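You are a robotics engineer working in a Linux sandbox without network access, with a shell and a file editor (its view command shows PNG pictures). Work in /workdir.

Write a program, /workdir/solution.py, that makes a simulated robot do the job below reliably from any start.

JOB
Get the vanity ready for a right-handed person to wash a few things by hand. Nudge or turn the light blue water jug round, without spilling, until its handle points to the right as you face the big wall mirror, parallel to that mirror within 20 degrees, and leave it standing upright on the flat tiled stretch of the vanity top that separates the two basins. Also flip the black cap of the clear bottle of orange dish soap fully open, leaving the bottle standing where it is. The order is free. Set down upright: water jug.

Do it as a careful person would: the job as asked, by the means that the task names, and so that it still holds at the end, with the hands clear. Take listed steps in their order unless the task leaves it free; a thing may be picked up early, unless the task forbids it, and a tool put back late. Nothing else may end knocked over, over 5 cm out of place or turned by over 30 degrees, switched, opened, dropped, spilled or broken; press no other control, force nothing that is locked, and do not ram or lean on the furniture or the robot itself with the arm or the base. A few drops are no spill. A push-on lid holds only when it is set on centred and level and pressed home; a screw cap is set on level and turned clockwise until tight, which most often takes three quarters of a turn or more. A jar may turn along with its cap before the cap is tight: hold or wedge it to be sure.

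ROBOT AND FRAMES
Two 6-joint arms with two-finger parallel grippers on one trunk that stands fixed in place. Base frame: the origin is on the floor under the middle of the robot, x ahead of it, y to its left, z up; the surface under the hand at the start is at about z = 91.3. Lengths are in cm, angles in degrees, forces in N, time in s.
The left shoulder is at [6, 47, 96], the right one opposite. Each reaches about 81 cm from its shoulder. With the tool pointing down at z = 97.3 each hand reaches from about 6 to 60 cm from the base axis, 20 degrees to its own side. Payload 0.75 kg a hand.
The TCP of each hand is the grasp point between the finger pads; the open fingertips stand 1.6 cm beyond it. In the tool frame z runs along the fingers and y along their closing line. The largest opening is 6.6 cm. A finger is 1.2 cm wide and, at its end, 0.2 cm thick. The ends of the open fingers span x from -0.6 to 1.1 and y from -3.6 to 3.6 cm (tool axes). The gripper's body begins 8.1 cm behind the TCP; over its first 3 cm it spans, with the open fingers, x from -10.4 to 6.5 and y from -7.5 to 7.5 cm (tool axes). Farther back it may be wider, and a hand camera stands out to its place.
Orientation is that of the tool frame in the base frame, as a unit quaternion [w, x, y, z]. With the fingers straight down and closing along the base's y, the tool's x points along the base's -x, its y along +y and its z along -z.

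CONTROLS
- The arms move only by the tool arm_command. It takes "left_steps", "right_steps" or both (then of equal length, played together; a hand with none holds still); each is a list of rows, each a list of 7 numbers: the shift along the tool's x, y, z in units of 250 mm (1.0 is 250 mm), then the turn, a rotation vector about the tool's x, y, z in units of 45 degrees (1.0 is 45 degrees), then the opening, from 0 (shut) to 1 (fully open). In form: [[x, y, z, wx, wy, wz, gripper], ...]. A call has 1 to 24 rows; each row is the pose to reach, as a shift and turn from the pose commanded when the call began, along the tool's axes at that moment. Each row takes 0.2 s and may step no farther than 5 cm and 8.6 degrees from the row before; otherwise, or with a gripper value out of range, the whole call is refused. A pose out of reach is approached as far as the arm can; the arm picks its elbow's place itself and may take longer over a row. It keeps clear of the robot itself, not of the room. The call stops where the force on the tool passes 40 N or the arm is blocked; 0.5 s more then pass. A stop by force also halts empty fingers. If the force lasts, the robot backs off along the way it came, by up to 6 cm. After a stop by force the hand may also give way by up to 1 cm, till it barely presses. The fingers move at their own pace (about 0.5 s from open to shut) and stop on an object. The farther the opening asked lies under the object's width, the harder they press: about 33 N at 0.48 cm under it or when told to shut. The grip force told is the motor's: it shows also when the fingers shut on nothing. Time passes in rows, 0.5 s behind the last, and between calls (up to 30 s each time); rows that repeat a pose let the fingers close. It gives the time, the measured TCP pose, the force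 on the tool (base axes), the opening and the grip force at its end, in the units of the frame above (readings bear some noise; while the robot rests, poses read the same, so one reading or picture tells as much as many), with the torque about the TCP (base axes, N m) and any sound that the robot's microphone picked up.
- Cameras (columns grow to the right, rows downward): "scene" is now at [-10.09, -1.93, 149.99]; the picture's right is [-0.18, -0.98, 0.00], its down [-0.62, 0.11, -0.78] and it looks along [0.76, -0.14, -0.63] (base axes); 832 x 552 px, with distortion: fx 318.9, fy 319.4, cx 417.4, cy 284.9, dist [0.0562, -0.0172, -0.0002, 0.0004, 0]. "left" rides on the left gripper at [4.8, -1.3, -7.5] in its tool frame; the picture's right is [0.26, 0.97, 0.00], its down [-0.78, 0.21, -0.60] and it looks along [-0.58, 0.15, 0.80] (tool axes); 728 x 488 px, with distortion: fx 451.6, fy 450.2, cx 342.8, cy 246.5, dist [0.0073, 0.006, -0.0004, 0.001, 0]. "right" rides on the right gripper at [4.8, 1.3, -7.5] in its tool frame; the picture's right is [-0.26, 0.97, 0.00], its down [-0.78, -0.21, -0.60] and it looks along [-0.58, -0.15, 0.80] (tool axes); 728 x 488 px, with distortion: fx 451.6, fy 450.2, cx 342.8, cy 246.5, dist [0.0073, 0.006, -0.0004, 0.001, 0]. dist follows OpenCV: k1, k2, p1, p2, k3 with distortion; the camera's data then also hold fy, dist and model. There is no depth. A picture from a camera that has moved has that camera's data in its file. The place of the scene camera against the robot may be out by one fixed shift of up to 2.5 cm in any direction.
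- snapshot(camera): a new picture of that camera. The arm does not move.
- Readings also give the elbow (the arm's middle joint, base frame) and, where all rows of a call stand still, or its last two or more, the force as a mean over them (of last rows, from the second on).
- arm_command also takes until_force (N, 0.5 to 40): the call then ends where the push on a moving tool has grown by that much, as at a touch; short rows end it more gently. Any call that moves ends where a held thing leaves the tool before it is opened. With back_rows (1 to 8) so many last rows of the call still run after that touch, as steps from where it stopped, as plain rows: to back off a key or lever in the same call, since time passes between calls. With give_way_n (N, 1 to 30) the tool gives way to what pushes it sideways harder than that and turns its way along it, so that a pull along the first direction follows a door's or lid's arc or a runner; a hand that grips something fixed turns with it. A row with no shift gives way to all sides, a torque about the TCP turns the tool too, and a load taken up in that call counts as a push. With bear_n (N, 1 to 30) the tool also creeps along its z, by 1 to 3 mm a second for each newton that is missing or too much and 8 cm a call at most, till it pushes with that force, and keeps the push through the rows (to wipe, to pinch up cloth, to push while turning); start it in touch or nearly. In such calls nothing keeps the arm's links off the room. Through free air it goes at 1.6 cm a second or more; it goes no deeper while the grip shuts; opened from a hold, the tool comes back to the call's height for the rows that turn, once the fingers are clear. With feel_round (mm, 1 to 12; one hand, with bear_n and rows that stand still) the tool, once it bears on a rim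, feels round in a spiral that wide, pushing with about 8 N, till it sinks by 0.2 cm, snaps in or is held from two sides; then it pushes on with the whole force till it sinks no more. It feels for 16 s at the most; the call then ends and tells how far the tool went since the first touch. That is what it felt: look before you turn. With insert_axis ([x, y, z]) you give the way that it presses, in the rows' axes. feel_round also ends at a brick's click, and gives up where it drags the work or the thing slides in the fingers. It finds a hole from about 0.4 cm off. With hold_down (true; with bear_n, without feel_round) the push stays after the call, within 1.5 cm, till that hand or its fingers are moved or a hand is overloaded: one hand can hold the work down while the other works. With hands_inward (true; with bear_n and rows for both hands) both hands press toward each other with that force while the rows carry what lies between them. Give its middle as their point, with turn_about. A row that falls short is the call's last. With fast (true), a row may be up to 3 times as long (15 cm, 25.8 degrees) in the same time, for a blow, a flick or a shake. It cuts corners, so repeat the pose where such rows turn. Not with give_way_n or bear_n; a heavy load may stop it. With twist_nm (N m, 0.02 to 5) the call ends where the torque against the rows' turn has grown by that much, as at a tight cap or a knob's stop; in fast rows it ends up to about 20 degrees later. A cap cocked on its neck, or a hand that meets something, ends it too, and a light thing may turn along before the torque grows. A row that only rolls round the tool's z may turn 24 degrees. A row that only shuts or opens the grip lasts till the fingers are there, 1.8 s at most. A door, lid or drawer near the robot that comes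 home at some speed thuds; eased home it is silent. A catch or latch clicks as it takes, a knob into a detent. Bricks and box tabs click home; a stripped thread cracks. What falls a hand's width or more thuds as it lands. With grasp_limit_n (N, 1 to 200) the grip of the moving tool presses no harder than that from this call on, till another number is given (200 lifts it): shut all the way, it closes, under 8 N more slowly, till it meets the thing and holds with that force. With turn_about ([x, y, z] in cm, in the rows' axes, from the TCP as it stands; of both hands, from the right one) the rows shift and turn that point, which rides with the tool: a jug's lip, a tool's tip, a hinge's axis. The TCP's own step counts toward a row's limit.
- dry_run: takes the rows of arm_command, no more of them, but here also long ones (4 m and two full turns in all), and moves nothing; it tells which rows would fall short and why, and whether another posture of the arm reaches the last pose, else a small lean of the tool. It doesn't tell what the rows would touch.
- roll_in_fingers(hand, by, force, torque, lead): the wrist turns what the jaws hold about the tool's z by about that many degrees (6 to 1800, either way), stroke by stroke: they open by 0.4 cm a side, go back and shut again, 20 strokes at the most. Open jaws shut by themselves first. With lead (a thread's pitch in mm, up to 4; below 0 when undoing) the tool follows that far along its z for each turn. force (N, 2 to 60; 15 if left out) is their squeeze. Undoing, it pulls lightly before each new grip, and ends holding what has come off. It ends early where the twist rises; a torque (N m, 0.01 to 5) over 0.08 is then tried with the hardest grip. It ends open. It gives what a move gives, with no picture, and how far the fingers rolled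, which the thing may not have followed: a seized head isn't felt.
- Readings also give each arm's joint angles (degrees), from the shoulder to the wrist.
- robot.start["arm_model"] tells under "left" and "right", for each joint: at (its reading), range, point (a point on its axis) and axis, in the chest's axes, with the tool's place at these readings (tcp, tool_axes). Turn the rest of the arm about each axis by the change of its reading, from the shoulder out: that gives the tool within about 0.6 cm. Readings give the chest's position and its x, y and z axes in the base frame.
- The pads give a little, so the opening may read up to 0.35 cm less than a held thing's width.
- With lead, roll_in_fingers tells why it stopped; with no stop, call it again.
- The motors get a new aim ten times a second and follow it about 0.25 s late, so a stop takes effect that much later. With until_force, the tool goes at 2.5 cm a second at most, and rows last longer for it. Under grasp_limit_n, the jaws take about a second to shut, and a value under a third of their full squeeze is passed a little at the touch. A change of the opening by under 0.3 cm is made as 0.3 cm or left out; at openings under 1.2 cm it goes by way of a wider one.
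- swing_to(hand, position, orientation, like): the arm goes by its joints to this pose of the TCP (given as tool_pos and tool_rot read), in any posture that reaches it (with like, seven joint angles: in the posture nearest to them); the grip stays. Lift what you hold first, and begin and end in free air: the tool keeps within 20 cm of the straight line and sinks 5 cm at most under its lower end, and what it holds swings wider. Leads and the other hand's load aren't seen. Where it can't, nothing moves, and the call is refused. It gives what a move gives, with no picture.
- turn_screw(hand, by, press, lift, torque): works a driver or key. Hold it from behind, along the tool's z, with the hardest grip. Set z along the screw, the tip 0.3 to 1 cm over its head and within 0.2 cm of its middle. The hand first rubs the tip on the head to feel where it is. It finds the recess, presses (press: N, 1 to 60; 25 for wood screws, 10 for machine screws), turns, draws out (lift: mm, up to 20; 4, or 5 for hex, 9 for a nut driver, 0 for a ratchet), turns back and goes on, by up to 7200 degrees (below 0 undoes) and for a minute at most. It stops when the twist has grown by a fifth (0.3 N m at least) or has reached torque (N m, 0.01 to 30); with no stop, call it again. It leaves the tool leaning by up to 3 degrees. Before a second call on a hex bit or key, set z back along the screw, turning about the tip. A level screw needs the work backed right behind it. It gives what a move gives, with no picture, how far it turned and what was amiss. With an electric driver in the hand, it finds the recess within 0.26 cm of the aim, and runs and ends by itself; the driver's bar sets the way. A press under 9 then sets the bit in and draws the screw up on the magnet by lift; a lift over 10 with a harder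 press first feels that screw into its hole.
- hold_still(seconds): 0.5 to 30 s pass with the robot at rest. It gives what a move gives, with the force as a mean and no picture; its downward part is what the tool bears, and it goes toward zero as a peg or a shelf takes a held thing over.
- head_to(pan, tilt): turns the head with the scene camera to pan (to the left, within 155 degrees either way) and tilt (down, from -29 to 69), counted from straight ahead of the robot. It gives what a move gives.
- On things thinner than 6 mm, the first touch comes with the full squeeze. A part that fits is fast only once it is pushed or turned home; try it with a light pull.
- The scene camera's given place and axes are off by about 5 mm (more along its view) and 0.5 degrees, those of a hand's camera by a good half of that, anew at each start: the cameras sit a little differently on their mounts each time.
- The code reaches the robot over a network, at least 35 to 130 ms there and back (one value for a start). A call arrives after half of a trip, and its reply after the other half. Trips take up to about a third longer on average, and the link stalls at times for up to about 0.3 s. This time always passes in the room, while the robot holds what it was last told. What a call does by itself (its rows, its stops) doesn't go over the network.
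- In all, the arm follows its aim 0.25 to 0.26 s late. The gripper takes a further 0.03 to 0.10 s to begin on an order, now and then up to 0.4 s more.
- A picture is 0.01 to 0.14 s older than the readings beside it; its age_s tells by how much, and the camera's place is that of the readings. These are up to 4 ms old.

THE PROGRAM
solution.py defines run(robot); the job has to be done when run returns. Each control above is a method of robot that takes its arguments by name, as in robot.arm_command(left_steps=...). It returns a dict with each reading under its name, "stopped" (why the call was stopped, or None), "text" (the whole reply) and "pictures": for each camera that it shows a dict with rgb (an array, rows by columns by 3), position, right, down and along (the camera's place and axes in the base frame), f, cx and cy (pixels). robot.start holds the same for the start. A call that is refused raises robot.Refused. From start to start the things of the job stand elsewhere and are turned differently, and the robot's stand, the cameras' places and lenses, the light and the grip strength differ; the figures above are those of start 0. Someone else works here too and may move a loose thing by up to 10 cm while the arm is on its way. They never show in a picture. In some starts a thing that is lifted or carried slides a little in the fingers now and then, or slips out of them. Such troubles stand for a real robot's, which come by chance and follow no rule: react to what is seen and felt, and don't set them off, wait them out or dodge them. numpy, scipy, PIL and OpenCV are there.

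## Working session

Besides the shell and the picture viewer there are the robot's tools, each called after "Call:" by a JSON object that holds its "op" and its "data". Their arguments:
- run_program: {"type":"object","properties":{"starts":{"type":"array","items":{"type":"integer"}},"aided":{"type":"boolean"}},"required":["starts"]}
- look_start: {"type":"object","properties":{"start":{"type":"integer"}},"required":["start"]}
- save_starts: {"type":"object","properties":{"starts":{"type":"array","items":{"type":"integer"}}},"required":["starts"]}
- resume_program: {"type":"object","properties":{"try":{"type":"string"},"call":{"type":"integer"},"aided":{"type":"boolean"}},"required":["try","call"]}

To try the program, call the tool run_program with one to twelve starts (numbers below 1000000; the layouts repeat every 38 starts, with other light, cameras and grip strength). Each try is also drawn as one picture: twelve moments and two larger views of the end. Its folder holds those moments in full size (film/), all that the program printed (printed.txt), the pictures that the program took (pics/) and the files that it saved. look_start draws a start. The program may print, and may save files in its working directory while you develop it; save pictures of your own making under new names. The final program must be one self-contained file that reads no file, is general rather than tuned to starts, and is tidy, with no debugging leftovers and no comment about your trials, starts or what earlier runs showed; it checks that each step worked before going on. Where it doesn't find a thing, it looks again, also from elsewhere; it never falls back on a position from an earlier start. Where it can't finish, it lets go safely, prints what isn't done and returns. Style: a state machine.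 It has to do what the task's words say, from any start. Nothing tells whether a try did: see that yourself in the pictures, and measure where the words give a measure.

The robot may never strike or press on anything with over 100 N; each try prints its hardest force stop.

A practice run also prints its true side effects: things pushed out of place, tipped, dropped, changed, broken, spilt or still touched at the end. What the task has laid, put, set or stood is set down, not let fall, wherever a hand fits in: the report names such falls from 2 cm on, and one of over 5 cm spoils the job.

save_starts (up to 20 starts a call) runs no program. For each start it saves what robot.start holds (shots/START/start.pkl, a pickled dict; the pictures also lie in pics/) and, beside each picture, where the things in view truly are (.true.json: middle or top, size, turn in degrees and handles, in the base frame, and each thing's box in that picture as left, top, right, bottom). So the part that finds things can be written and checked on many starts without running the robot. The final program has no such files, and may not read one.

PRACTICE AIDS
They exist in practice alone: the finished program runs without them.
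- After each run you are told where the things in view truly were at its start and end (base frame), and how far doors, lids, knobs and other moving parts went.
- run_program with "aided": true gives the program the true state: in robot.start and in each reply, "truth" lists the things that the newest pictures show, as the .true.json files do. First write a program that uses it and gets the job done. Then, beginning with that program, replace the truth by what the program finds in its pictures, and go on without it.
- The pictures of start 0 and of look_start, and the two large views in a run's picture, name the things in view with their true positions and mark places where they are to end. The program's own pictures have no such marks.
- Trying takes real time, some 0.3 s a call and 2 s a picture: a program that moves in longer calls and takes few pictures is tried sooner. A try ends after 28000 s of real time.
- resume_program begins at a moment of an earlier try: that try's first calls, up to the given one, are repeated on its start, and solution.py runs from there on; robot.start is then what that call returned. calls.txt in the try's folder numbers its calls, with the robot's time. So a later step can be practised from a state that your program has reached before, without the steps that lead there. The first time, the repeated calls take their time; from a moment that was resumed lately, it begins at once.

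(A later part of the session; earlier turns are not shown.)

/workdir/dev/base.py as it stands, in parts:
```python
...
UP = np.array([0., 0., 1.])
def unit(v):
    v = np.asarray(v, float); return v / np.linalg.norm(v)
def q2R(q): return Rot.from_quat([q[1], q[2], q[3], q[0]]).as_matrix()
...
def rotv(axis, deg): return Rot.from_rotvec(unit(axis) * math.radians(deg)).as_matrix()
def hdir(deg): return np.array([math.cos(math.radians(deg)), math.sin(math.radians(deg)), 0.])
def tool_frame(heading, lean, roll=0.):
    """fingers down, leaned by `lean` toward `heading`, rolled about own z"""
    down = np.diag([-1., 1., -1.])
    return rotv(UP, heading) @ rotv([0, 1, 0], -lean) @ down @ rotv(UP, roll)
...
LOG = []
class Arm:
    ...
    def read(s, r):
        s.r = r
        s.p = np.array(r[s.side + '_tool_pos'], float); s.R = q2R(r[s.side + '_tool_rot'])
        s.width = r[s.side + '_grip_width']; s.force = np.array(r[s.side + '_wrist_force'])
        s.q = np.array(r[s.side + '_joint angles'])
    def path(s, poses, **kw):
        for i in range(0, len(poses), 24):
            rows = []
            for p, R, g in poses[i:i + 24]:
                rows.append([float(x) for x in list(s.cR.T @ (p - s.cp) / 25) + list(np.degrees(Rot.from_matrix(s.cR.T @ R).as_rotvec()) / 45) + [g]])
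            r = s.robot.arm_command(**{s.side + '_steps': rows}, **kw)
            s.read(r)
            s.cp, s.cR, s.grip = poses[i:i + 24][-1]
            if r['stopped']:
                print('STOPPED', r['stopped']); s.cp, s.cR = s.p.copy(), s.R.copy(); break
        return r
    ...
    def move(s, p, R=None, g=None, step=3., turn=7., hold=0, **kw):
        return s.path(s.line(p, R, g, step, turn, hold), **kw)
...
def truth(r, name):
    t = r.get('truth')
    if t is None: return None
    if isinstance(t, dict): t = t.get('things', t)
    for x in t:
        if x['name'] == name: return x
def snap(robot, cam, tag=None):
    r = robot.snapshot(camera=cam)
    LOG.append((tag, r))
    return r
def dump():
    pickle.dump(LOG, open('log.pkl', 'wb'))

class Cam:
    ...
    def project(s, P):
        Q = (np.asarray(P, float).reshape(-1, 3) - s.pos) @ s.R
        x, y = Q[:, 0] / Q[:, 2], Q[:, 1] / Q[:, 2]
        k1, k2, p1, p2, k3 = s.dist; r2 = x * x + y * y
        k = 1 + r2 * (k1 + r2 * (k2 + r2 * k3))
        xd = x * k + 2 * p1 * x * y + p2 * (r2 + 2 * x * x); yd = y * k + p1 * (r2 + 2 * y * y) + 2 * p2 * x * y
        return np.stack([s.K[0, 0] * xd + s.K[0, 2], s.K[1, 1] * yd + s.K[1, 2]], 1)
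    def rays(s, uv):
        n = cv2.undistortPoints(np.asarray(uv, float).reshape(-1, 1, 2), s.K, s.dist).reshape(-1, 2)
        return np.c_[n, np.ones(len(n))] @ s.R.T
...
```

View /workdir/view/a.png

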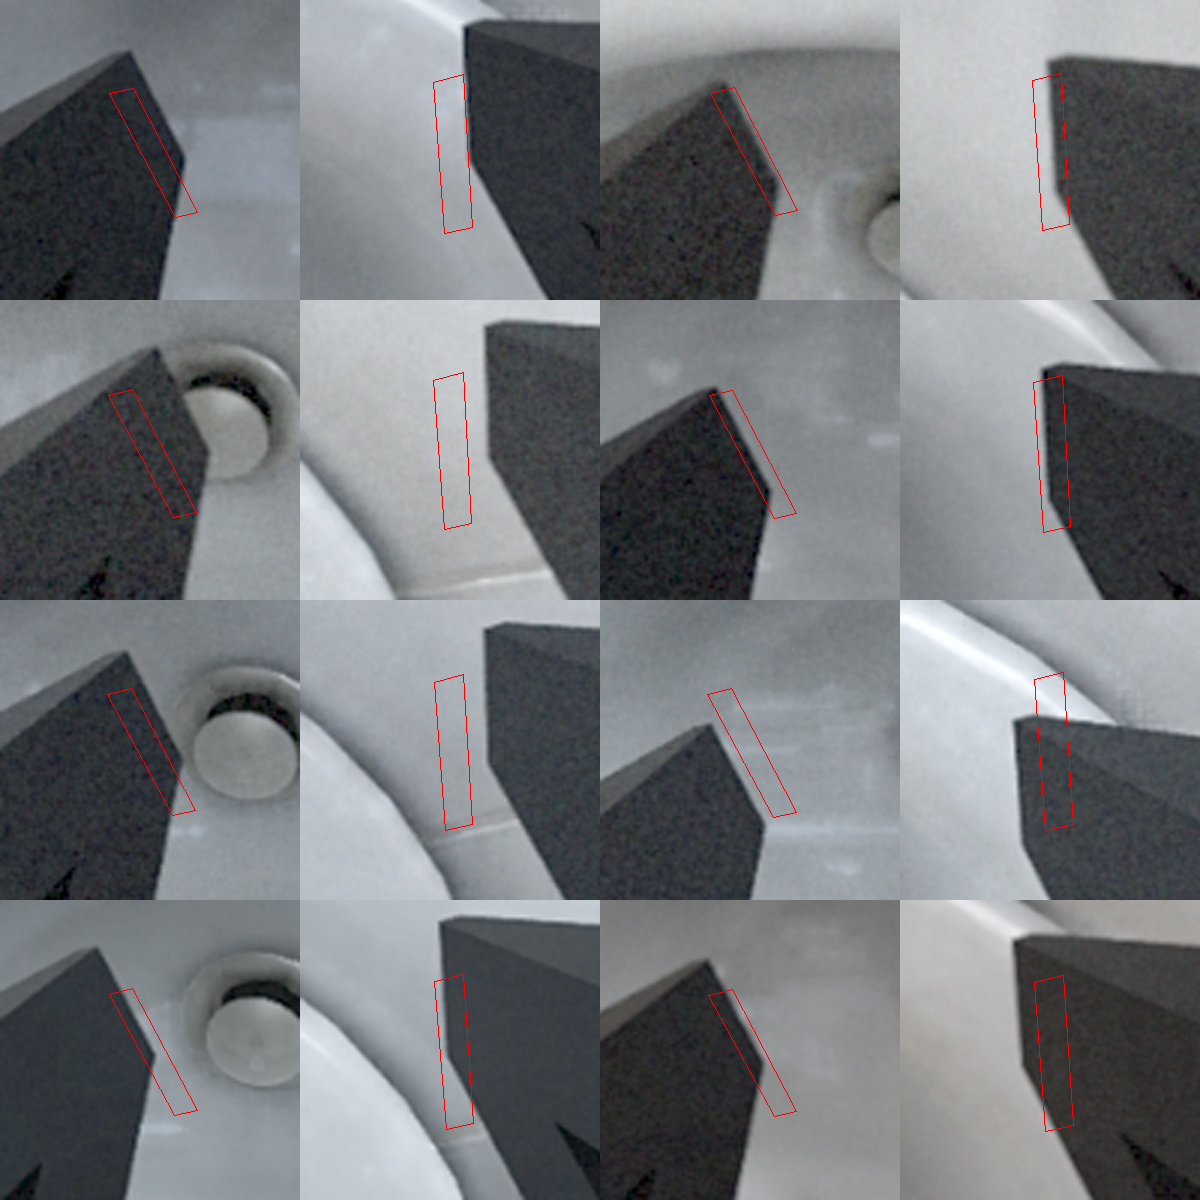

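```bash
cd /workdir/dev; cat > t2.py <<'EOF'
from base import *
from PIL import Image
def nominal(pic, side):
    c=Cam(pic); sg=1 if side=='right' else -1
    return c
res={}
for side in ['right','left']:
  out=[]
  for s in range(38):
    d=pickle.load(open(f'../shots/{s}/start.pkl','rb'))
    c=Cam(d['pictures'][side]); p=np.array(d[side+'_tool_pos']);R=q2R(d[side+'_tool_rot'])
    c.pos=R.T@(c.pos-p); c.R=R.T@c.R
    out.append(np.r_[c.pos,c.R.T.ravel()])
    if s<1: print(side,c.K,c.dist)
  np.set_printoptions(precision=4)
  print(np.mean(out,0),np.std(out,0))
ims=[]
for s in [2,6]:
    d=pickle.load(open(f'../shots/{s}/start.pkl','rb'))
    ims.append(np.hstack([((d['pictures'][k]['rgb']/255.)**0.45*255).astype('uint8') for k in ('left','right')]))
Image.fromarray(np.vstack(ims)).save('../view/a.png')
for s in range(38):
    d=pickle.load(open(f'../shots/{s}/start.pkl','rb'))
    print(s,[(d['pictures'][k]['f'],d['pictures'][k]['cx'],d['pictures'][k]['rgb'].shape[:2]) for k in ('left','right','scene')]) if s%6==0 else None
EOF
python3 t2.py
```

```text
right [[451.6   0.  342.8]
 [  0.  450.2 246.5]
 [  0.    0.    1. ]] [ 0.01  0.01 -0.    0.    0.  ]
[ 4.8376  1.2835 -7.5263 -0.2557  0.9667 -0.0001 -0.7759 -0.2053 -0.5965 -0.5767 -0.1525  0.8026] [0.0481 0.0534 0.0167 0.0011 0.0003 0.0012 0.001  0.0012 0.0012 0.0013 0.001  0.0009]
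left [[451.6   0.  342.8]
 [  0.  450.2 246.5]
 [  0.    0.    1. ]] [ 0.0073  0.006  -0.0004  0.001   0.    ]
[ 4.8077 -1.2734 -7.3837  0.2563  0.9666 -0.0001 -0.7758  0.2057 -0.5965 -0.5765  0.1529  0.8026] [0.0473 0.0491 0.026  0.0008 0.0002 0.001  0.0009 0.0009 0.0012 0.0012 0.0008 0.0009]
0 [(451.6, 342.8, (488, 728)), (451.6, 342.8, (488, 728)), (318.9, 417.4, (552, 832))]
6 [(451.6, 342.8, (488, 728)), (451.6, 342.8, (488, 728)), (311.4, 417.4, (552, 832))]
12 [(451.6, 342.8, (488, 728)), (451.6, 342.8, (488, 728)), (394.1, 417.4, (552, 832))]
18 [(451.6, 342.8, (488, 728)), (451.6, 342.8, (488, 728)), (386.6, 417.4, (552, 832))]
24 [(451.6, 342.8, (488, 728)), (451.6, 342.8, (488, 728)), (397.9, 417.4, (552, 832))]
30 [(451.6, 342.8, (488, 728)), (451.6, 342.8, (488, 728)), (357.8, 417.4, (552, 832))]
36 [(451.6, 342.8, (488, 728)), (451.6, 342.8, (488, 728)), (414.3, 417.4, (552, 832))]
```

View /workdir/view/a.png

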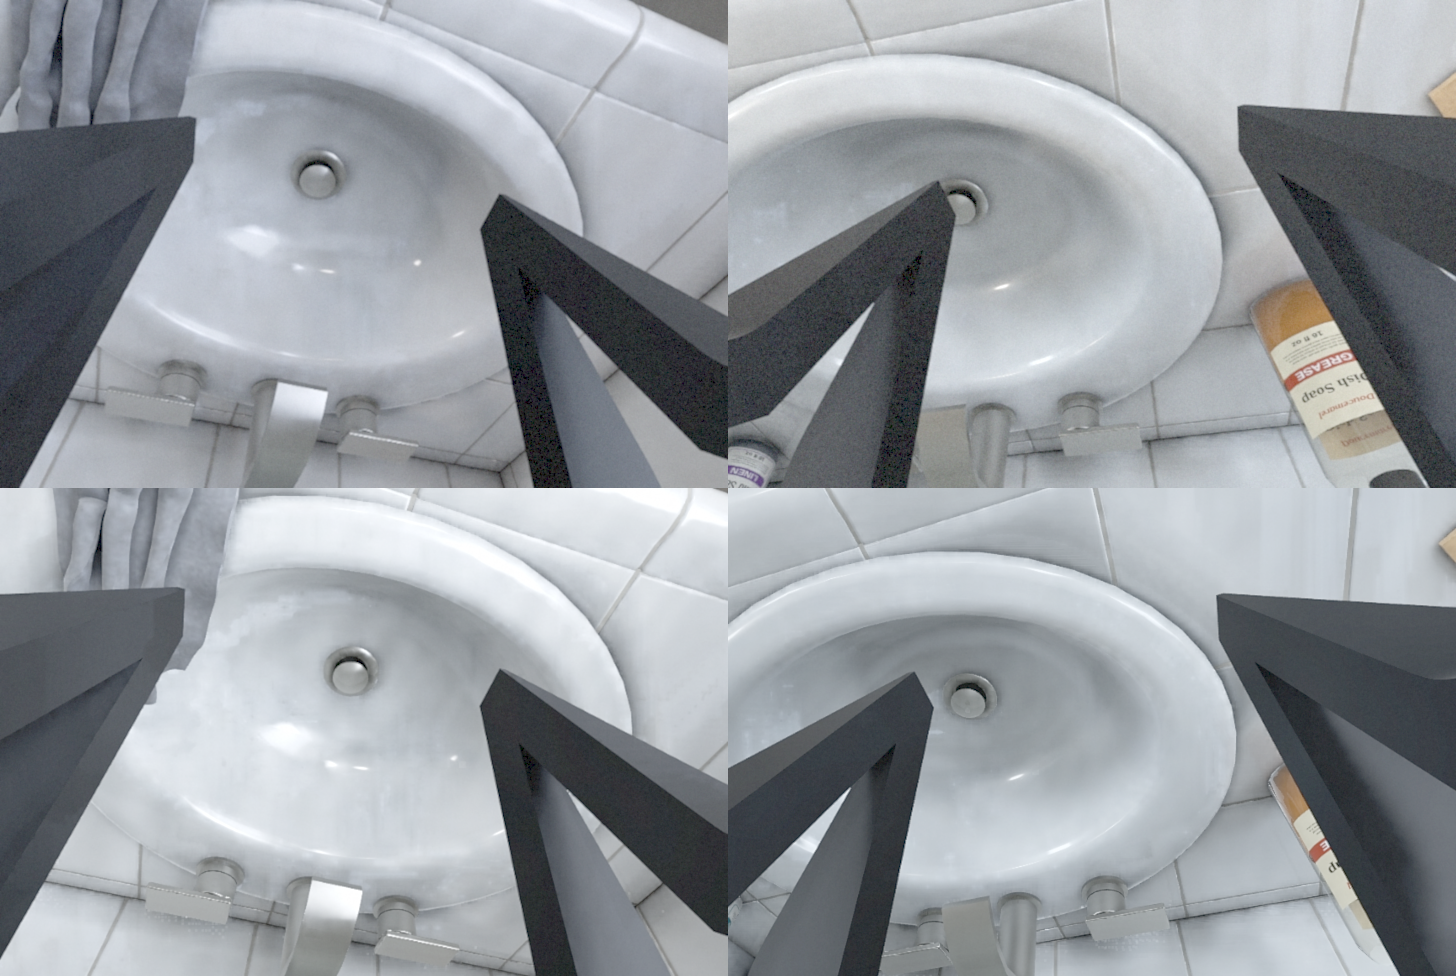

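```bash
cd /workdir/dev; cat > t3.py <<'EOF'
from base import *
from scipy import ndimage as ndi
np.set_printoptions(precision=3)
def edge_line(g, a, b, inside, rng=22):
    a=np.array(a,float);b=np.array(b,float); t=unit(b-a); n=np.array([t[1],-t[0]])
    if np.dot(n,np.array(inside)-a)>0:n=-n
    P=a+np.linspace(0,1,25)[:,None]*(b-a); s=np.arange(-rng,rng+.1,.25)
    X=P[:,None]+s[None,:,None]*n
    v=ndi.map_coordinates(g,[X[...,1],X[...,0]],order=1,mode='nearest')
    d=ndi.gaussian_filter1d(v,4,axis=1,order=1); k=d.argmax(1)
    Q=X[np.arange(len(P)),k]
    vx,vy,x0,y0=cv2.fitLine(Q.astype('float32'),cv2.DIST_WELSCH,0.5,0.01,0.01).ravel()
    return np.cross([x0,y0,1],[x0+vx,y0+vy,1])
def meet(l,m):
    p=np.cross(l,m);return p[:2]/p[2]
G={'right':[((226,207),(212,181),(195,400),(90,250),(180,260)),((512,152),(511,108),(600,310),(660,115),(580,150))],
   'left':[((192,162),(194,120),(100,320),(60,124),(120,170)),((482,232),(498,196),(510,400),(620,265),(530,260))]}
for side in ['right','left']:
  for f,(A,B,C,D,ins) in enumerate(G[side]):
    out=[]
    for s in range(38):
        d=pickle.load(open(f'../shots/{s}/start.pkl','rb'))
        c=Cam(d['pictures'][side]); p=np.array(d[side+'_tool_pos']);R=q2R(d[side+'_tool_rot'])
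        c.pos=R.T@(c.pos-p); c.R=R.T@c.R
        g=c.rgb.astype('float32').mean(2)
        a,b,cc,dd,i=[np.array(x,float) for x in (A,B,C,D,ins)]
        try:
          for it,r in enumerate((35,10,4)):
            lo=edge_line(g,a+.25*(cc-a),a+.8*(cc-a),i,r); up=edge_line(g,b+.25*(dd-b),b+.8*(dd-b),i,r)
            if it==0:
                sh=meet(lo,up)-meet(np.cross([*a,1],[*cc,1]),np.cross([*b,1],[*dd,1])); a,b,cc,dd,i=a+sh,b+sh,cc+sh,dd+sh,i+sh
            tip=edge_line(g,a+.15*(b-a),a+.8*(b-a),i,min(r,8))
            a2,b2=meet(lo,tip),meet(up,tip)
            tl=np.array([lo[1],-lo[0]]);tl=unit(tl)*np.sign(tl@(cc-a)); tu=unit([up[1],-up[0]]);tu*=np.sign(tu@(dd-b))
            a,b=a2,b2; cc=a+tl*190; dd=b+tu*140
        except Exception as e: print(e);continue
        y=(-1,1)[f]*3.3
        ry=c.rays([a,b,cc,dd]); P=c.pos+ry*((y-c.pos[1])/ry[:,1])[:,None]
        out.append(np.r_[a,b,cc,dd,P.ravel()])
    out=np.array(out); m=np.median(out,0)
    print(side,f,'px',m[:8],'sd',out.std(0)[:8]); 
    ry=c.rays(m[:8].reshape(4,2)); print(c.pos+ry*((y-c.pos[1])/ry[:,1])[:,None])
    np.save(f'fing_{side}_{f}.npy',out)
for side in ['right','left']:
    a=np.load(f'fing_{side}_0.npy');b=np.load(f'fing_{side}_1.npy')
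    d=pickle.load(open(f'../shots/0/start.pkl','rb'))
    c=Cam(d['pictures'][side]); p=np.array(d[side+'_tool_pos']);R=q2R(d[side+'_tool_rot']); c.R=R.T@c.R;c.pos=R.T@(c.pos-p)
    o=[]
    for i in range(38):
        r0=c.rays(a[i,:2])[0];r1=c.rays(b[i,:2])[0]
        t,res,_,_=np.linalg.lstsq(np.c_[-r0,r1],np.array([0,6.6,0]),rcond=None)
        o.append(np.r_[c.pos+(r0*t[0]+r1*t[1])/2,np.sqrt(res)])
    o=np.array(o);print(side,'corner A mid',np.median(o,0),o.mean(0),o.std(0))
EOF
python3 t3.py
```

```text
right 0 px [216.5   197.274 195.381 184.908 180.197 383.754  72.813 252.426] sd [ 9.451 42.02  28.617 14.964 10.81  41.957 29.117 16.176]
[[-0.091 -3.3    2.573]
 [ 0.698 -3.3    1.841]
 [-1.16  -3.3   -2.378]
 [ 2.031 -3.3   -2.458]]
right 1 px [493.563 156.416 489.817 109.12  584.685 324.424 629.543 118.89 ] sd [37.146 56.832 27.14  13.412 47.852 51.639 25.343 20.587]
[[ 0.075  3.3    1.053]
 [ 1.084  3.3    1.085]
 [-0.281  3.3   -3.324]
 [ 2.807  3.3   -3.82 ]]
left 0 px [193.461 155.86  196.348 109.919 103.878 321.297  56.76  122.002] sd [57.588 86.983 26.457  9.389 50.714 89.296 26.453 13.182]
[[ 0.053 -3.3    1.327]
 [ 1.082 -3.3    1.284]
 [-0.28  -3.3   -3.129]
 [ 2.821 -3.3   -3.714]]
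left 1 px [474.385 220.384 493.701 183.203 511.382 407.003 616.623 250.708] sd [ 9.972 10.562  9.527  7.999 12.434 10.513 10.465 10.087]
[[-0.174  3.3    1.778]
 [ 0.873  3.3    1.792]
 [-1.155  3.3   -2.733]
 [ 2.137  3.3   -2.403]]
right corner A mid [-0.148  0.158  1.782  0.558] [-0.039  0.211  1.265  0.897] [0.461 0.329 1.597 1.062]
left corner A mid [-0.12  -0.013  1.658  0.034] [-0.096  0.135  1.834  0.439] [0.515 0.638 1.68  0.988]
```

```bash
cd /workdir/dev; python3 - <<'EOF'
import re
s=open('t3.py').read()
s=s.replace("""          for it,r in enumerate((35,10,4)):""","""          gl=ndi.gaussian_filter(np.log(g+12),1.5); gy,gx=np.gradient(gl); sc=0
          dx,dy=np.meshgrid(np.arange(-40,41),np.arange(-40,41))
          for (e0,e1) in ((a,a+.4*(cc-a)),(a,b),(b,b+.5*(dd-b))):
            t=unit(e1-e0);n=np.array([t[1],-t[0]]); n*=-np.sign(n@(i-e0))
            for k in np.linspace(.1,.9,12):
                q=(e0+k*(e1-e0)).round().astype(int); sc=sc+gx[q[1]+dy,q[0]+dx]*n[0]+gy[q[1]+dy,q[0]+dx]*n[1]
          k=sc.argmax(); sh=np.array([dx.ravel()[k],dy.ravel()[k]]); a,b,cc,dd,i=a+sh,b+sh,cc+sh,dd+sh,i+sh
          for it,r in enumerate((9,4,3)):""").replace("if it==0:","if False:")
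open('t3.py','w').write(s)
EOF
python3 t3.py
```

```text
right 0 px [213.023 222.411 194.326 185.444 176.68  408.611  78.093 266.313] sd [6.054 8.883 6.721 9.33  7.834 9.028 7.838 9.2  ]
[[-0.328 -3.3    1.748]
 [ 0.718 -3.3    1.781]
 [-1.293 -3.3   -2.806]
 [ 1.841 -3.3   -2.541]]
right 1 px [488.944 156.676 486.255 110.427 577.852 324.466 625.715 121.25 ] sd [ 8.395 10.719  8.914 12.112 10.797 11.791  9.138 17.216]
[[-0.137  3.3    1.474]
 [ 0.942  3.3    1.395]
 [-0.491  3.3   -3.131]
 [ 2.764  3.3   -3.766]]
left 0 px [191.84  158.32  196.215 110.464 100.688 324.935  56.695 121.786] sd [10.361 13.799 12.213 11.606 13.305 13.431 12.315 15.995]
[[ 0.058 -3.3    1.199]
 [ 1.074 -3.3    1.276]
 [-0.249 -3.3   -3.224]
 [ 2.824 -3.3   -3.715]]
left 1 px [474.389 220.485 493.7   183.206 511.357 407.27  615.469 250.728] sd [ 9.443  7.681 10.437  8.874 11.859  7.769 11.115  9.536]
[[-0.175  3.3    1.775]
 [ 0.873  3.3    1.792]
 [-1.159  3.3   -2.736]
 [ 2.124  3.3   -2.386]]
right corner A mid [-0.289 -0.04   1.61   0.027] [-0.306 -0.02   1.607  0.031] [0.273 0.162 0.228 0.019]
left corner A mid [-0.122 -0.022  1.625  0.017] [-0.098 -0.037  1.652  0.089] [0.27  0.203 0.316 0.209]
```

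```bash
cd /workdir/dev; cat > kin.py <<'EOF'

class Chain:
    """Kinematics of one arm, from the arm model."""
    def __init__(s, start, side):
        m = start['arm_model'][side]
        C = np.array(start['chest axes'], float).T; o = np.array(start['chest position'], float)
        s.live = [i for i, a in enumerate(m['axis']) if np.linalg.norm(a) > .5]
        s.q0 = np.array(m['at'], float)[s.live]; s.range = np.array(m['range'], float)[s.live]
        s.point = np.array(m['point'], float)[s.live] @ C.T + o
        s.axis = np.array([unit(C @ m['axis'][i]) for i in s.live])
        s.p0 = C @ m['tcp'] + o
        U, _, V = np.linalg.svd(C @ np.array(m['tool_axes'], float).T); s.R0 = U @ V
        s.shoulder = s.point[1]
    def fk(s, q):
        R, t = np.eye(3), np.zeros(3); ax, pt = [], []
        for a, c, d in zip(s.axis, s.point, np.radians(q - s.q0)):
            ax.append(R @ a); pt.append(R @ c + t)
            S = cv2.Rodrigues(a * d)[0]; t = t + R @ (c - S @ c); R = R @ S
        p = R @ s.p0 + t; ax = np.array(ax)
        J = np.vstack([np.cross(ax, p - np.array(pt)).T * math.pi / 180, ax.T])
        return p, R @ s.R0, J
    def ik(s, p, R, q, n=30):
        q = np.array(q, float); W = np.array([1, 1, 1, .3, .3, .3])
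        for _ in range(n):
            p1, R1, J = s.fk(q)
            e = np.r_[p - p1, np.degrees(cv2.Rodrigues(R @ R1.T)[0].ravel())] * W
            if np.linalg.norm(e) < .005: break
            J = J * W[:, None]
            d = J.T @ np.linalg.solve(J @ J.T + 1e-4 * np.eye(6), e)
            q = np.clip(q + d * min(1, 15 / np.abs(d).max()), s.range[:, 0], s.range[:, 1])
        return q, np.linalg.norm(e)
EOF
cat > vis.py <<'EOF'
from scipy import ndimage as ndi
from scipy.optimize import least_squares

def loggray(rgb, sigma=.8):
    return ndi.gaussian_filter(np.log(rgb.astype('float32').mean(2) + 15), sigma)
def sample(g, X):
    return ndi.map_coordinates(g, [X[..., 1], X[..., 0]], order=1, mode='nearest')
def find_edges(g, uv, n, rng):
    """offset along n of the steepest rise, and its height"""
    s = np.arange(-rng - 1, rng + 1.01, .25)
    v = sample(g, uv[:, None] + s[None, :, None] * n[:, None])
    d = (v[:, 8:] - v[:, :-8]); s = s[4:-4]
    k = (d * np.exp(-.5 * (s / (1.5 * rng)) ** 2)).argmax(1); i = np.arange(len(uv))
    h, w = g.shape
    ok = (uv[:, 0] > 2) & (uv[:, 0] < w - 3) & (uv[:, 1] > 2) & (uv[:, 1] < h - 3)
    return s[k], d[i, k] * ok

MOUNT = {'right': (np.array([4.83, 1.28, -7.5]), 1), 'left': (np.array([4.83, -1.28, -7.5]), -1)}
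def tool_cam(pic, side, offset=0):
    c = Cam(pic); p, sg = MOUNT[side]
    c.pos = p + offset
    U, _, V = np.linalg.svd(np.array([[-.256 * sg, .9667, 0], [-.7759, -.2055 * sg, -.5965], [-.5766, -.1527 * sg, .8026]]).T); c.R = U @ V
    return c
TIP_X, TIP_Z = (-.25, .8), 1.6
def finger_edges(width):
    P, T, out = [], [], []
    for sy in (-1, 1):
        a = np.array([TIP_X[0], sy * width / 2, TIP_Z]); b = np.array([TIP_X[1], sy * width / 2, TIP_Z])
        back = np.array([-.205, 0, -1.])
        for e0, e1, o in ((a + .2 * back, a + 3 * back, [-1, 0, 0]), (a + .15 * (b - a), a + .8 * (b - a), [0, 0, 1])):
            for k in np.linspace(0, 1, 16):
                P.append(e0 + k * (e1 - e0)); T.append(unit(e1 - e0)); out.append(o)
    return np.array(P), np.array(T), np.array(out, float)
def normals(c, P, T, out):
    uv = c.project(P); t = c.project(P + .01 * T) - uv
    n = np.stack([t[:, 1], -t[:, 0]], 1); n /= np.linalg.norm(n, axis=1, keepdims=True)
    return uv, n * np.sign(((c.project(P + .01 * out) - uv) * n).sum(1))[:, None]
def calibrate(pic, side, width):
    c = tool_cam(pic, side); g = loggray(c.rgb)
    P, T, out = finger_edges(width)
    uv, n = normals(c, P, T, out)
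    gy, gx = np.gradient(ndi.gaussian_filter(g, 2.)); best = (-1, None)
    grid = np.mgrid[-1:1.01:.06, -1:1.01:.06, -1:1.01:.2].reshape(3, -1).T @ c.R.T
    X = c.project(P[None] - grid[:, None]).reshape(len(grid), -1, 2)
    sc = np.minimum(sample(gx, X) * n[:, 0] + sample(gy, X) * n[:, 1], .12).mean(1)
    d = grid[sc.argmax()]
    for rng in (5, 3, 2):
        uv = c.project(P - d); s, h = find_edges(g, uv, n, rng); Q = uv + s[:, None] * n; w = np.clip(h / .3, 0, 1)
        f = lambda x: w * ((c.project(P - x) - Q) * n).sum(1)
        d = least_squares(f, d, loss='soft_l1', f_scale=.5).x
    good = ((np.abs(f(d)) < 1.2) & (h > .1)).reshape(4, -1).mean(1)
    return d, good

CAP = dict(rc=1.45, hc=1.9, rl=1.1, hl=.75)
def circle(r, z, n=40):
    a = np.arange(n) * 2 * np.pi / n
    return np.c_[r * np.cos(a), r * np.sin(a), np.full(n, z)]
def cap_parts(d=CAP):
    return [np.vstack([circle(d['rc'], -d['hc']), circle(d['rc'], -.07), circle(d['rc'] - .07, 0)]),
            np.vstack([circle(d['rl'], .05), circle(d['rl'], d['hl'] - .15), circle(d['rl'] - .15, d['hl'])])]
def outline(c, parts, R, p, gap=3.):
    """silhouette of convex parts: part index, vertex pair, mix, and picture normals"""
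    uvs = [c.project(V @ R.T + p) for V in parts]
    hulls = [cv2.convexHull(u.astype('float32'), returnPoints=False).ravel() for u in uvs]
    rows, N = [], []
    for k, (u, h) in enumerate(zip(uvs, hulls)):
        mid = u.mean(0)
        for i, j in zip(h, np.roll(h, -1)):
            e = u[j] - u[i]; L = np.linalg.norm(e)
            if L < 1e-6: continue
            n = np.array([e[1], -e[0]]) / L; n *= np.sign(n @ (u[i] - mid))
            m = max(1, int(L / gap))
            for t in (np.arange(m) + .5) / m:
                x = u[i] + t * e
                if all(cv2.pointPolygonTest(uvs[o][hulls[o]].astype('float32'), (float(x[0]), float(x[1])), True) < -2 for o in range(len(parts)) if o != k):
                    rows.append((k, i, j, t)); N.append(n)
    return rows, np.array(N)
def rows_points(parts, rows):
    return np.array([parts[k][i] * (1 - t) + parts[k][j] * t for k, i, j, t in rows])
def fit_cap(c, p, R, tilt=True, ranges=(12, 6, 3, 2), g=None):
    g = loggray(c.rgb) if g is None else g; parts = cap_parts()
    x = np.r_[p, 0, 0]
    def pose(x): return cv2.Rodrigues(R @ np.array([x[3], x[4], 0.]))[0] @ R
    for rng in ranges:
        rows, n = outline(c, parts, pose(x), x[:3]); P = rows_points(parts, rows)
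        uv = c.project(P @ pose(x).T + x[:3]); s, h = find_edges(g, uv, n, rng)
        Q = uv + s[:, None] * n; w = np.clip((h - .08) / .25, 0, 1)
        f = lambda x: np.r_[w * ((c.project(P @ pose(x).T + x[:3]) - Q) * n).sum(1), x[3:] * (15 if tilt else 1e4)]
        x = least_squares(f, x, loss='cauchy', f_scale=max(.5, rng / 5)).x
    r = f(x)[:-2]
    return x[:3], pose(x), float(((np.abs(r) < 1.) & (w > .4)).mean())
def scan_cap(c, p, R, reach=200):
    g = loggray(c.rgb, 1.); best = (-9, None); parts = cap_parts()
    for k in (.7, .78, .86, .93, 1., 1.08, 1.17, 1.28, 1.4):
        q = c.pos + (p - c.pos) * k; m = c.project(q)[0]
        us = [c.project(V @ R.T + q) - m for V in parts]; h = int(max(np.abs(u).max() for u in us) * 1.3) + 4
        M = np.zeros((2 * h + 1, 2 * h + 1), 'uint8')
        for u in us: cv2.fillConvexPoly(M, cv2.convexHull((u + h).round().astype('int32')), 1)
        b = max(2, h // 8); E = cv2.getStructuringElement(cv2.MORPH_ELLIPSE, (2 * b + 1,) * 2)
        ring = cv2.dilate(M, E) - M; inner = M - cv2.erode(M, E)
        Kn = ring / ring.sum() - .5 * inner / inner.sum() - .5 * M / M.sum()
        S = cv2.filter2D(g, -1, Kn.astype('float32'), borderType=cv2.BORDER_REPLICATE)
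        yy, xx = np.indices(S.shape); S[np.hypot(xx - m[0], yy - m[1]) > reach] = -9
        i, j = np.unravel_index(S.argmax(), S.shape)
        if S[i, j] > best[0]:
            r = c.rays([[j, i]])[0]; best = (S[i, j], c.pos + r * ((q - c.pos) @ c.R[:, 2]))
    return best
EOF
cat > t4.py <<'EOF'
import time
exec(open('base.py').read()+open('kin.py').read()+open('vis.py').read())
from PIL import Image
for side in ('right','left'):
    o=[]
    for s in range(38):
        d=pickle.load(open(f'../shots/{s}/start.pkl','rb')); t=time.time()
        off,good=calibrate(d['pictures'][side],side,6.6); o.append(off)
        if good.min()<.8: print(side,s,off,good,time.time()-t)
    print(np.mean(o,0),np.std(o,0))
d=pickle.load(open(f'../shots/0/start.pkl','rb'))
off,good=calibrate(d['pictures']['right'],'right',6.6);print(off)
L=pickle.load(open('../runs/004_start0/log.pkl','rb'))
tiles=[];data=[]
for tag,r in L:
    if 'right' not in r['pictures'] or tag=='f': continue
    pic=r['pictures']['right']; print(tag,calibrate(pic,'right',6.6))
    w=Cam(pic); c=tool_cam(pic,'right'); Rt=w.R@c.R.T; pt=w.pos-Rt@c.pos; w.pos=pt+Rt@(c.pos+off)
    sc,p=scan_cap(w,np.array([57.8,-26.2,110.3]),np.eye(3))
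    p2,R2,q=fit_cap(w,p,np.eye(3)); print(' ',sc,p,p2,np.degrees(Rot.from_matrix(R2).as_rotvec()),q)
    data.append((w,p2,R2))
# shape
keys=['hc','rl','hl']; x=np.r_[[CAP[k] for k in keys],np.concatenate([np.r_[p,Rot.from_matrix(R).as_rotvec()[:2]] for w,p,R in data])]
def un(x):
    D=dict(CAP);D.update(zip(keys,x[:3]));return cap_parts(D),[(x[3+5*i:6+5*i],Rot.from_rotvec([*x[6+5*i:8+5*i],0]).as_matrix()) for i in range(len(data))]
for it in range(4):
    parts,ps=un(x);obs=[]
    for (w,_,_),(p,R) in zip(data,ps):
        rows,n=outline(w,parts,R,p);uv=w.project(rows_points(parts,rows)@R.T+p);s,h=find_edges(loggray(w.rgb),uv,n,4);obs.append((rows,n,uv+s[:,None]*n,np.clip((h-.08)/.25,0,1)))
    def f(x):
        parts,ps=un(x);return np.concatenate([wt*((w.project(rows_points(parts,rows)@R.T+p)-Q)*n).sum(1) for (w,_,_),(p,R),(rows,n,Q,wt) in zip(data,ps,obs)])
    x=least_squares(f,x,loss='cauchy',f_scale=.5).x
print(x[:3],np.median(np.abs(f(x))));print(x[3:].reshape(-1,5)*[1,1,1,57.3,57.3])
EOF
python3 t4.py
```

```text
right 0 [-0.34 -0.2   0.09] [1.   1.   0.19 1.  ] 0.3494446277618408
right 1 [-0.06 -0.14  0.2 ] [1.   1.   0.38 1.  ] 0.3119010925292969
right 2 [-0.19 -0.43 -0.  ] [1.   1.   0.69 1.  ] 0.26386451721191406
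right 3 [-0.05 -0.08  0.23] [1.   1.   0.31 1.  ] 0.23368430137634277
right 4 [-0.28 -0.29  0.29] [1.   1.   0.56 1.  ] 0.25929832458496094
right 5 [0.19 0.21 0.14] [1.   1.   0.31 1.  ] 0.26978135108947754
right 6 [-0.29  0.03  0.19] [1.   1.   0.25 1.  ] 0.24116277694702148
right 7 [-0.09  0.18 -0.11] [1.   1.   0.19 1.  ] 0.326890230178833
right 8 [ 0.38 -0.12 -0.13] [1.   1.   0.19 1.  ] 0.2922821044921875
right 9 [-0.51 -0.12  0.1 ] [1.   1.   0.25 1.  ] 0.27294135093688965
right 10 [ 0.17 -0.04 -0.26] [1.   1.   0.25 1.  ] 0.26307106018066406
right 11 [ 0.39  0.3  -0.28] [1.   1.   0.56 1.  ] 0.27455663681030273
right 12 [-0.54  0.05 -0.09] [1.  1.  0.5 1. ] 0.24781036376953125
right 13 [-0.23 -0.02 -0.32] [1.   1.   0.38 1.  ] 0.24470853805541992
right 14 [ 0.21  0.27 -0.02] [1.   1.   0.31 1.  ] 0.2577779293060303
right 15 [-0.07  0.09  0.17] [1.   1.   0.38 1.  ] 0.27582311630249023
right 16 [ 0.05  0.19 -0.2 ] [1.   1.   0.62 1.  ] 0.2408311367034912
right 17 [-0.37 -0.03  0.35] [1.   1.   0.25 1.  ] 0.24689316749572754
right 18 [ 0.15 -0.08 -0.  ] [1.   1.   0.25 1.  ] 0.25969576835632324
right 19 [ 0.1   0.03 -0.07] [1.   1.   0.31 1.  ] 0.261577844619751
right 20 [ 0.4   0.18 -0.22] [1.   1.   0.38 0.94] 0.2801358699798584
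right 21 [-0.18 -0.06 -0.17] [1.   1.   0.38 1.  ] 0.26252031326293945
right 22 [-0.23 -0.01  0.23] [1.   1.   0.12 1.  ] 0.2694582939147949
right 23 [ 0.09  0.21 -0.14] [1.   1.   0.25 1.  ] 0.2526509761810303
right 24 [-0.08  0.03 -0.08] [1.   0.81 0.25 1.  ] 0.26667165756225586
right 25 [-0.64 -0.03  0.27] [1.   1.   0.25 1.  ] 0.29235315322875977
right 26 [-0.32 -0.14 -0.12] [1.   1.   0.12 1.  ] 0.3031761646270752
right 27 [ 0.01  0.12 -0.52] [0.94 1.   0.06 1.  ] 0.3496584892272949
right 28 [-0.15  0.07  0.17] [1.   1.   0.31 1.  ] 0.38698506355285645
right 29 [0.23 0.08 0.1 ] [1.   1.   0.38 1.  ] 0.38932275772094727
right 30 [-0.14  0.03  0.34] [1.  1.  0.5 1. ] 0.38370752334594727
right 31 [-0.28 -0.03 -0.18] [1.   1.   0.56 1.  ] 0.38609862327575684
right 32 [ 0.37  0.08 -0.57] [1.   1.   0.19 1.  ] 0.32914233207702637
right 33 [-0.17 -0.16 -0.24] [1.   1.   0.44 1.  ] 0.2859513759613037
right 34 [-0.43 -0.37  0.36] [1.   1.   0.38 1.  ] 0.26804113388061523
right 35 [-0.04  0.02 -0.12] [1.   1.   0.19 1.  ] 0.2855045795440674
right 36 [0.13 0.12 0.06] [1.   1.   0.19 1.  ] 0.37038683891296387
right 37 [0.31 0.17 0.01] [1.   1.   0.12 1.  ] 0.29808521270751953
[-0.07  0.   -0.01] [0.27 0.16 0.23]
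left 0 [-0.05  0.06 -0.04] [0.44 1.   1.   1.  ] 0.3209500312805176
left 1 [ 0.08 -0.07  0.28] [0.19 1.   1.   1.  ] 0.3511624336242676
left 2 [-0.14 -0.03  0.38] [0.25 1.   1.   1.  ] 0.40474963188171387
left 3 [ 0.24  0.02 -0.  ] [0.56 1.   1.   1.  ] 0.3595921993255615
left 4 [ 0.14 -0.16 -0.7 ] [0.19 1.   1.   1.  ] 0.33766698837280273
left 5 [-0.27  0.03  0.1 ] [0.31 1.   1.   1.  ] 0.2915346622467041
left 6 [-0.47  0.17  0.49] [0.38 1.   1.   1.  ] 0.347628116607666
left 7 [-0.43 -0.04 -0.2 ] [0.12 1.   1.   1.  ] 0.35223937034606934
left 8 [-0.26 -0.29  0.72] [0.25 1.   1.   1.  ] 0.3545365333557129
left 9 [ 0.05  0.56 -0.11] [0.56 1.   1.   1.  ] 0.34976983070373535
left 10 [0.1  0.22 0.06] [0.25 1.   1.   1.  ] 0.3548603057861328
left 11 [ 0.22  0.26 -0.48] [0.44 1.   1.   1.  ] 0.3530709743499756
left 12 [-0.12  0.02 -0.06] [0.38 1.   1.   1.  ] 0.3547976016998291
left 13 [ 0.52 -0.41 -0.41] [0.19 1.   1.   1.  ] 0.3645894527435303
left 14 [-0.46  0.09  0.19] [0.38 1.   1.   1.  ] 0.34565234184265137
left 15 [-0.23 -0.1  -0.06] [0.25 1.   1.   1.  ] 0.3539884090423584
left 16 [ 0.18  0.12 -0.06] [0.44 1.   1.   1.  ] 0.3487741947174072
left 17 [-0.27 -0.11 -0.07] [0.25 1.   1.   1.  ] 0.36063051223754883
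left 18 [-0.08 -0.11  0.34] [0.38 1.   1.   1.  ] 0.27341675758361816
left 19 [-0.34  0.11  0.24] [0.38 1.   1.   1.  ] 0.3281407356262207
left 20 [-0.35 -0.16  0.08] [0.25 1.   1.   1.  ] 0.2830677032470703
left 21 [-0.19 -0.18  0.08] [0.44 0.5  1.   1.  ] 0.28975868225097656
left 22 [-0.19  0.38 -0.07] [0.44 1.   1.   1.  ] 0.3381836414337158
left 23 [-0.24  0.22  0.48] [0.38 1.   1.   1.  ] 0.3619825839996338
left 24 [-0.28  0.45  0.42] [0.69 1.   1.   1.  ] 0.3421134948730469
left 25 [-0.57  0.05  0.23] [0.31 1.   1.   1.  ] 0.34667229652404785
left 26 [ 0.12 -0.17 -0.64] [0.25 1.   1.   1.  ] 0.3405144214630127
left 27 [-0.06  0.17  0.12] [0.31 1.   1.   1.  ] 0.36217212677001953
left 28 [0.07 0.2  0.19] [0.25 1.   1.   1.  ] 0.36219286918640137
left 29 [ 0.09  0.21 -0.15] [0.44 1.   1.   1.  ] 0.3648521900177002
left 30 [0.02 0.06 0.14] [0.38 0.75 1.   1.  ] 0.3656749725341797
left 31 [-0.07 -0.08  0.22] [0.12 1.   1.   1.  ] 0.3700273036956787
left 32 [-0.12  0.17 -0.03] [0.31 1.   1.   1.  ] 0.35531067848205566
left 33 [-0.07 -0.08  0.26] [0.25 1.   1.   1.  ] 0.36461663246154785
left 34 [-0.47  0.23  0.27] [0.19 1.   1.   1.  ] 0.3611719608306885
left 35 [-0.1   0.27  0.26] [0.38 1.   1.   1.  ] 0.3506045341491699
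left 36 [-0.39 -0.03  0.01] [0.31 1.   1.   1.  ] 0.3564753532409668
left 37 [-0.26 -0.18  0.  ] [0.06 0.38 1.   1.  ] 0.3488495349884033
[-0.12  0.05  0.06] [0.23 0.2  0.29]
[-0.34 -0.2   0.09]
a (array([-0.34, -0.2 ,  0.09]), array([1.  , 1.  , 0.31, 1.  ]))
  1.3414389 [ 58.07 -25.4  111.4 ] [ 58.12 -25.41 111.41] [0.86 1.33 0.  ] 1.0
b (array([-0.33, -0.2 ,  0.11]), array([1.  , 1.  , 0.44, 1.  ]))
  1.3228223 [ 57.93 -26.05 111.28] [ 57.88 -26.06 111.27] [-0.24  1.89  0.  ] 0.9345794392523364
c (array([-0.35, -0.2 ,  0.11]), array([0.56, 1.  , 0.31, 1.  ]))
  1.059003 [ 57.85 -26.54 111.38] [ 57.92 -26.51 111.3 ] [-0.03  2.1   0.  ] 0.6985294117647058
d (array([-0.33, -0.2 ,  0.1 ]), array([1.  , 1.  , 0.25, 1.  ]))
  1.1875795 [ 57.97 -25.86 110.9 ] [ 57.92 -25.88 110.93] [ 0.93 -0.2   0.  ] 0.9117647058823529
e (array([-0.31, -0.19,  0.08]), array([1.  , 1.  , 0.25, 0.75]))
  1.2483659 [ 57.88 -26.03 110.25] [ 57.4  -25.87 110.34] [2.96 6.35 0.  ] 0.7596899224806202
g (array([-0.33, -0.2 ,  0.09]), array([1.  , 1.  , 0.38, 1.  ]))
  1.2350162 [ 58.43 -25.44 111.06] [ 58.04 -26.4  111.22] [-3.41 -0.59  0.  ] 0.7213114754098361
[1.76 1.05 0.79] 0.24517570397736083
[[ 57.72 -25.61 111.53   1.96  -1.49]
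 [ 57.67 -26.16 111.29   1.38  -1.35]
 [ 57.66 -26.6  111.27   1.21  -1.62]
 [ 57.72 -25.99 111.05   1.99  -1.26]
 [ 57.3  -25.84 110.31   1.47   1.28]
 [ 58.   -26.55 111.2    1.6   -1.91]]
```

```bash
cd /workdir/dev; cat > t5.py <<'EOF'
exec(open('base.py').read()+open('kin.py').read()+open('vis.py').read())
np.set_printoptions(precision=3)
# direction of the back edge: meet of the two planes seen for the mirror-image fingers
for side in ('right','left'):
    d=pickle.load(open(f'../shots/0/start.pkl','rb')); c=tool_cam(d['pictures'][side],side); N=[];NU=[]
    for f in (0,1):
        o=np.load(f'fing_{side}_{f}.npy'); n=[];nu=[]
        for r in o:
            ry=c.rays(r[:8].reshape(4,2)); n.append(unit(np.cross(ry[0],ry[2])));nu.append(unit(np.cross(ry[1],ry[3])))
        N.append(np.median(n,0)*[1,(-1,1)[f],1]);NU.append(np.median(nu,0)*[1,(-1,1)[f],1])
    v=np.cross(*N);print(side,-v/v[2]);v=np.cross(*NU);print(side,'upper',-v/v[2])
EOF
python3 t5.py
```

```text
right [-0.366  0.103 -1.   ]
right upper [ 2.857 -7.039 -1.   ]
left [-0.37   0.105 -1.   ]
left upper [ 0.212  0.397 -1.   ]
```

```bash
cd /workdir/dev; sed -i 's/back = np.array(\[-.205, 0, -1.\])/back = np.array([-.368, .104 * sy, -1.])/; s/CAP = dict(rc=1.45, hc=1.9, rl=1.1, hl=.75)/CAP = dict(rc=1.45, hc=1.76, rl=1.05, hl=.79)/' vis.py
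python3 t4.py | cut -c1-100 | head -12
python3 - <<'EOF'
s=open('base.py').read()
s=s.replace("            s.cp, s.cR, s.grip = poses[i:i + 24][-1]\n","            s.cp, s.cR, s.grip = poses[i:i + 24][-1]\n            LOG.append(('move', dict(r, side=s.side, cp=s.cp, cR=s.cR)))\n")
open('base.py','w').write(s)
EOF
cat > e2.py <<'EOF'
def hand_view(robot, side, off, tag=None):
    r = snap(robot, side, tag); pic = r['pictures'][side]
    w = Cam(pic); c = tool_cam(pic, side); Rt = w.R @ c.R.T; pt = w.pos - Rt @ c.pos; w.pos = pt + Rt @ (c.pos + off)
    return w, pt, Rt, r
def state(A, tag):
    b = truth(A.r, 'dish soap bottle'); l = truth(A.r, 'dish soap bottle lid')
    print(tag, 'p', A.p, 'e', A.p - A.cp, 'F', A.force, 'w', A.width, '| lid', l and l['now'], 'bottle', b and (b['centre'], b['yaw'], b['tilt']))
def settle(A, p, R, n=5, tol=.06):
    for i in range(n):
        e = p - A.p
        if np.linalg.norm(e) < tol: break
        A.move(A.cp + e, R @ A.R.T @ A.cR, hold=1)
        print('   settle', p - A.p, 'wind', A.p - A.cp)
def run(robot):
    off, good = calibrate(robot.start['pictures']['right'], 'right', 6.6); print(off, good)
    c = np.array(truth(robot.start, 'dish soap bottle')['centre']) + 9.5 * UP
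    A = Arm(robot, 'right'); u = hdir(28); lean = 50
    R = tool_frame(28, 35)
    A.move(c - 8 * u + 6 * UP, R, hold=1)
    w, pt, Rt, r = hand_view(robot, 'right', off, 'far')
    sc, c = scan_cap(w, c, np.eye(3)); c, Rc, q = fit_cap(w, c, np.eye(3)); print('cap', c, q)
    R = tool_frame(28, lean)
    low = np.array([TIP_X[1], 0, TIP_Z])
    def goal(c, up): return c + .45 * u + (.1 + up) * UP - R @ low
    A.move(goal(c, 3.) - 2 * u, R, g=.7, hold=1); settle(A, goal(c, 2.), R, 2)
    for up in (1.2, .5, 0, 0):
        w, pt, Rt, r = hand_view(robot, 'right', off, 'near')
        c, Rc, q = fit_cap(w, c, np.eye(3)); print('cap', c, q, np.degrees(Rot.from_matrix(Rc).as_rotvec()), 'low corner', pt + Rt @ low - c)
        settle(A, goal(c, up), R, 4); state(A, 'up')
    w, pt, Rt, r = hand_view(robot, 'right', off, 'pre')
    c, Rc, q = fit_cap(w, c, np.eye(3)); print('cap', c, q, 'low corner', pt + Rt @ low - c)
    A.move(A.cp, g=0, hold=5); state(A, 'shut'); snap(robot, 'right', 'shut'); snap(robot, 'scene')
    h = c + 1.25 * u + .1 * UP; a = np.cross(UP, u); p0, R0, e0 = A.p.copy(), A.cR.copy(), A.cp - A.p
    for th in (4, 8, 12, 16, 20, 24, 28):
        S = rotv(a, th); A.move(h + S @ (p0 - h) + e0, S @ R0, hold=1); state(A, th)
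    snap(robot, 'right', 'turned')
    A.move(A.cp, g=.7, hold=4); state(A, 'open'); snap(robot, 'right', 'open')
    A.move(A.cp - 5 * u + 3 * UP, hold=1); state(A, 'back'); snap(robot, 'right', 'back')
    dump()
EOF
cat base.py kin.py vis.py e2.py > ../solution.py
```

```text
right 12 [-0.52  0.08 -0.11] [1.   1.   0.69 0.69] 0.3397824764251709
right 16 [ 0.06  0.2  -0.2 ] [1.   1.   0.62 1.  ] 0.33507370948791504
right 30 [-0.1   0.05  0.33] [0.69 1.   0.56 0.94] 0.34705281257629395
[-0.05  0.01 -0.02] [0.27 0.16 0.23]
left 7 [-0.62  0.13  0.14] [0.94 0.38 1.   1.  ] 0.3428211212158203
left 21 [-0.19 -0.2   0.05] [0.25 0.62 1.   1.  ] 0.3414771556854248
left 24 [-0.24  0.43  0.41] [0.69 1.   1.   1.  ] 0.32340097427368164
left 30 [0.03 0.05 0.13] [1.   0.75 1.   1.  ] 0.31925034523010254
left 37 [-0.34 -0.13  0.09] [0.88 0.19 1.   1.  ] 0.34761476516723633
[-0.12  0.05  0.07] [0.25 0.2  0.29]
[-0.33 -0.19  0.09]
a (array([-0.33, -0.19,  0.08]), array([0.94, 1.  , 1.  , 1.  ]))
```

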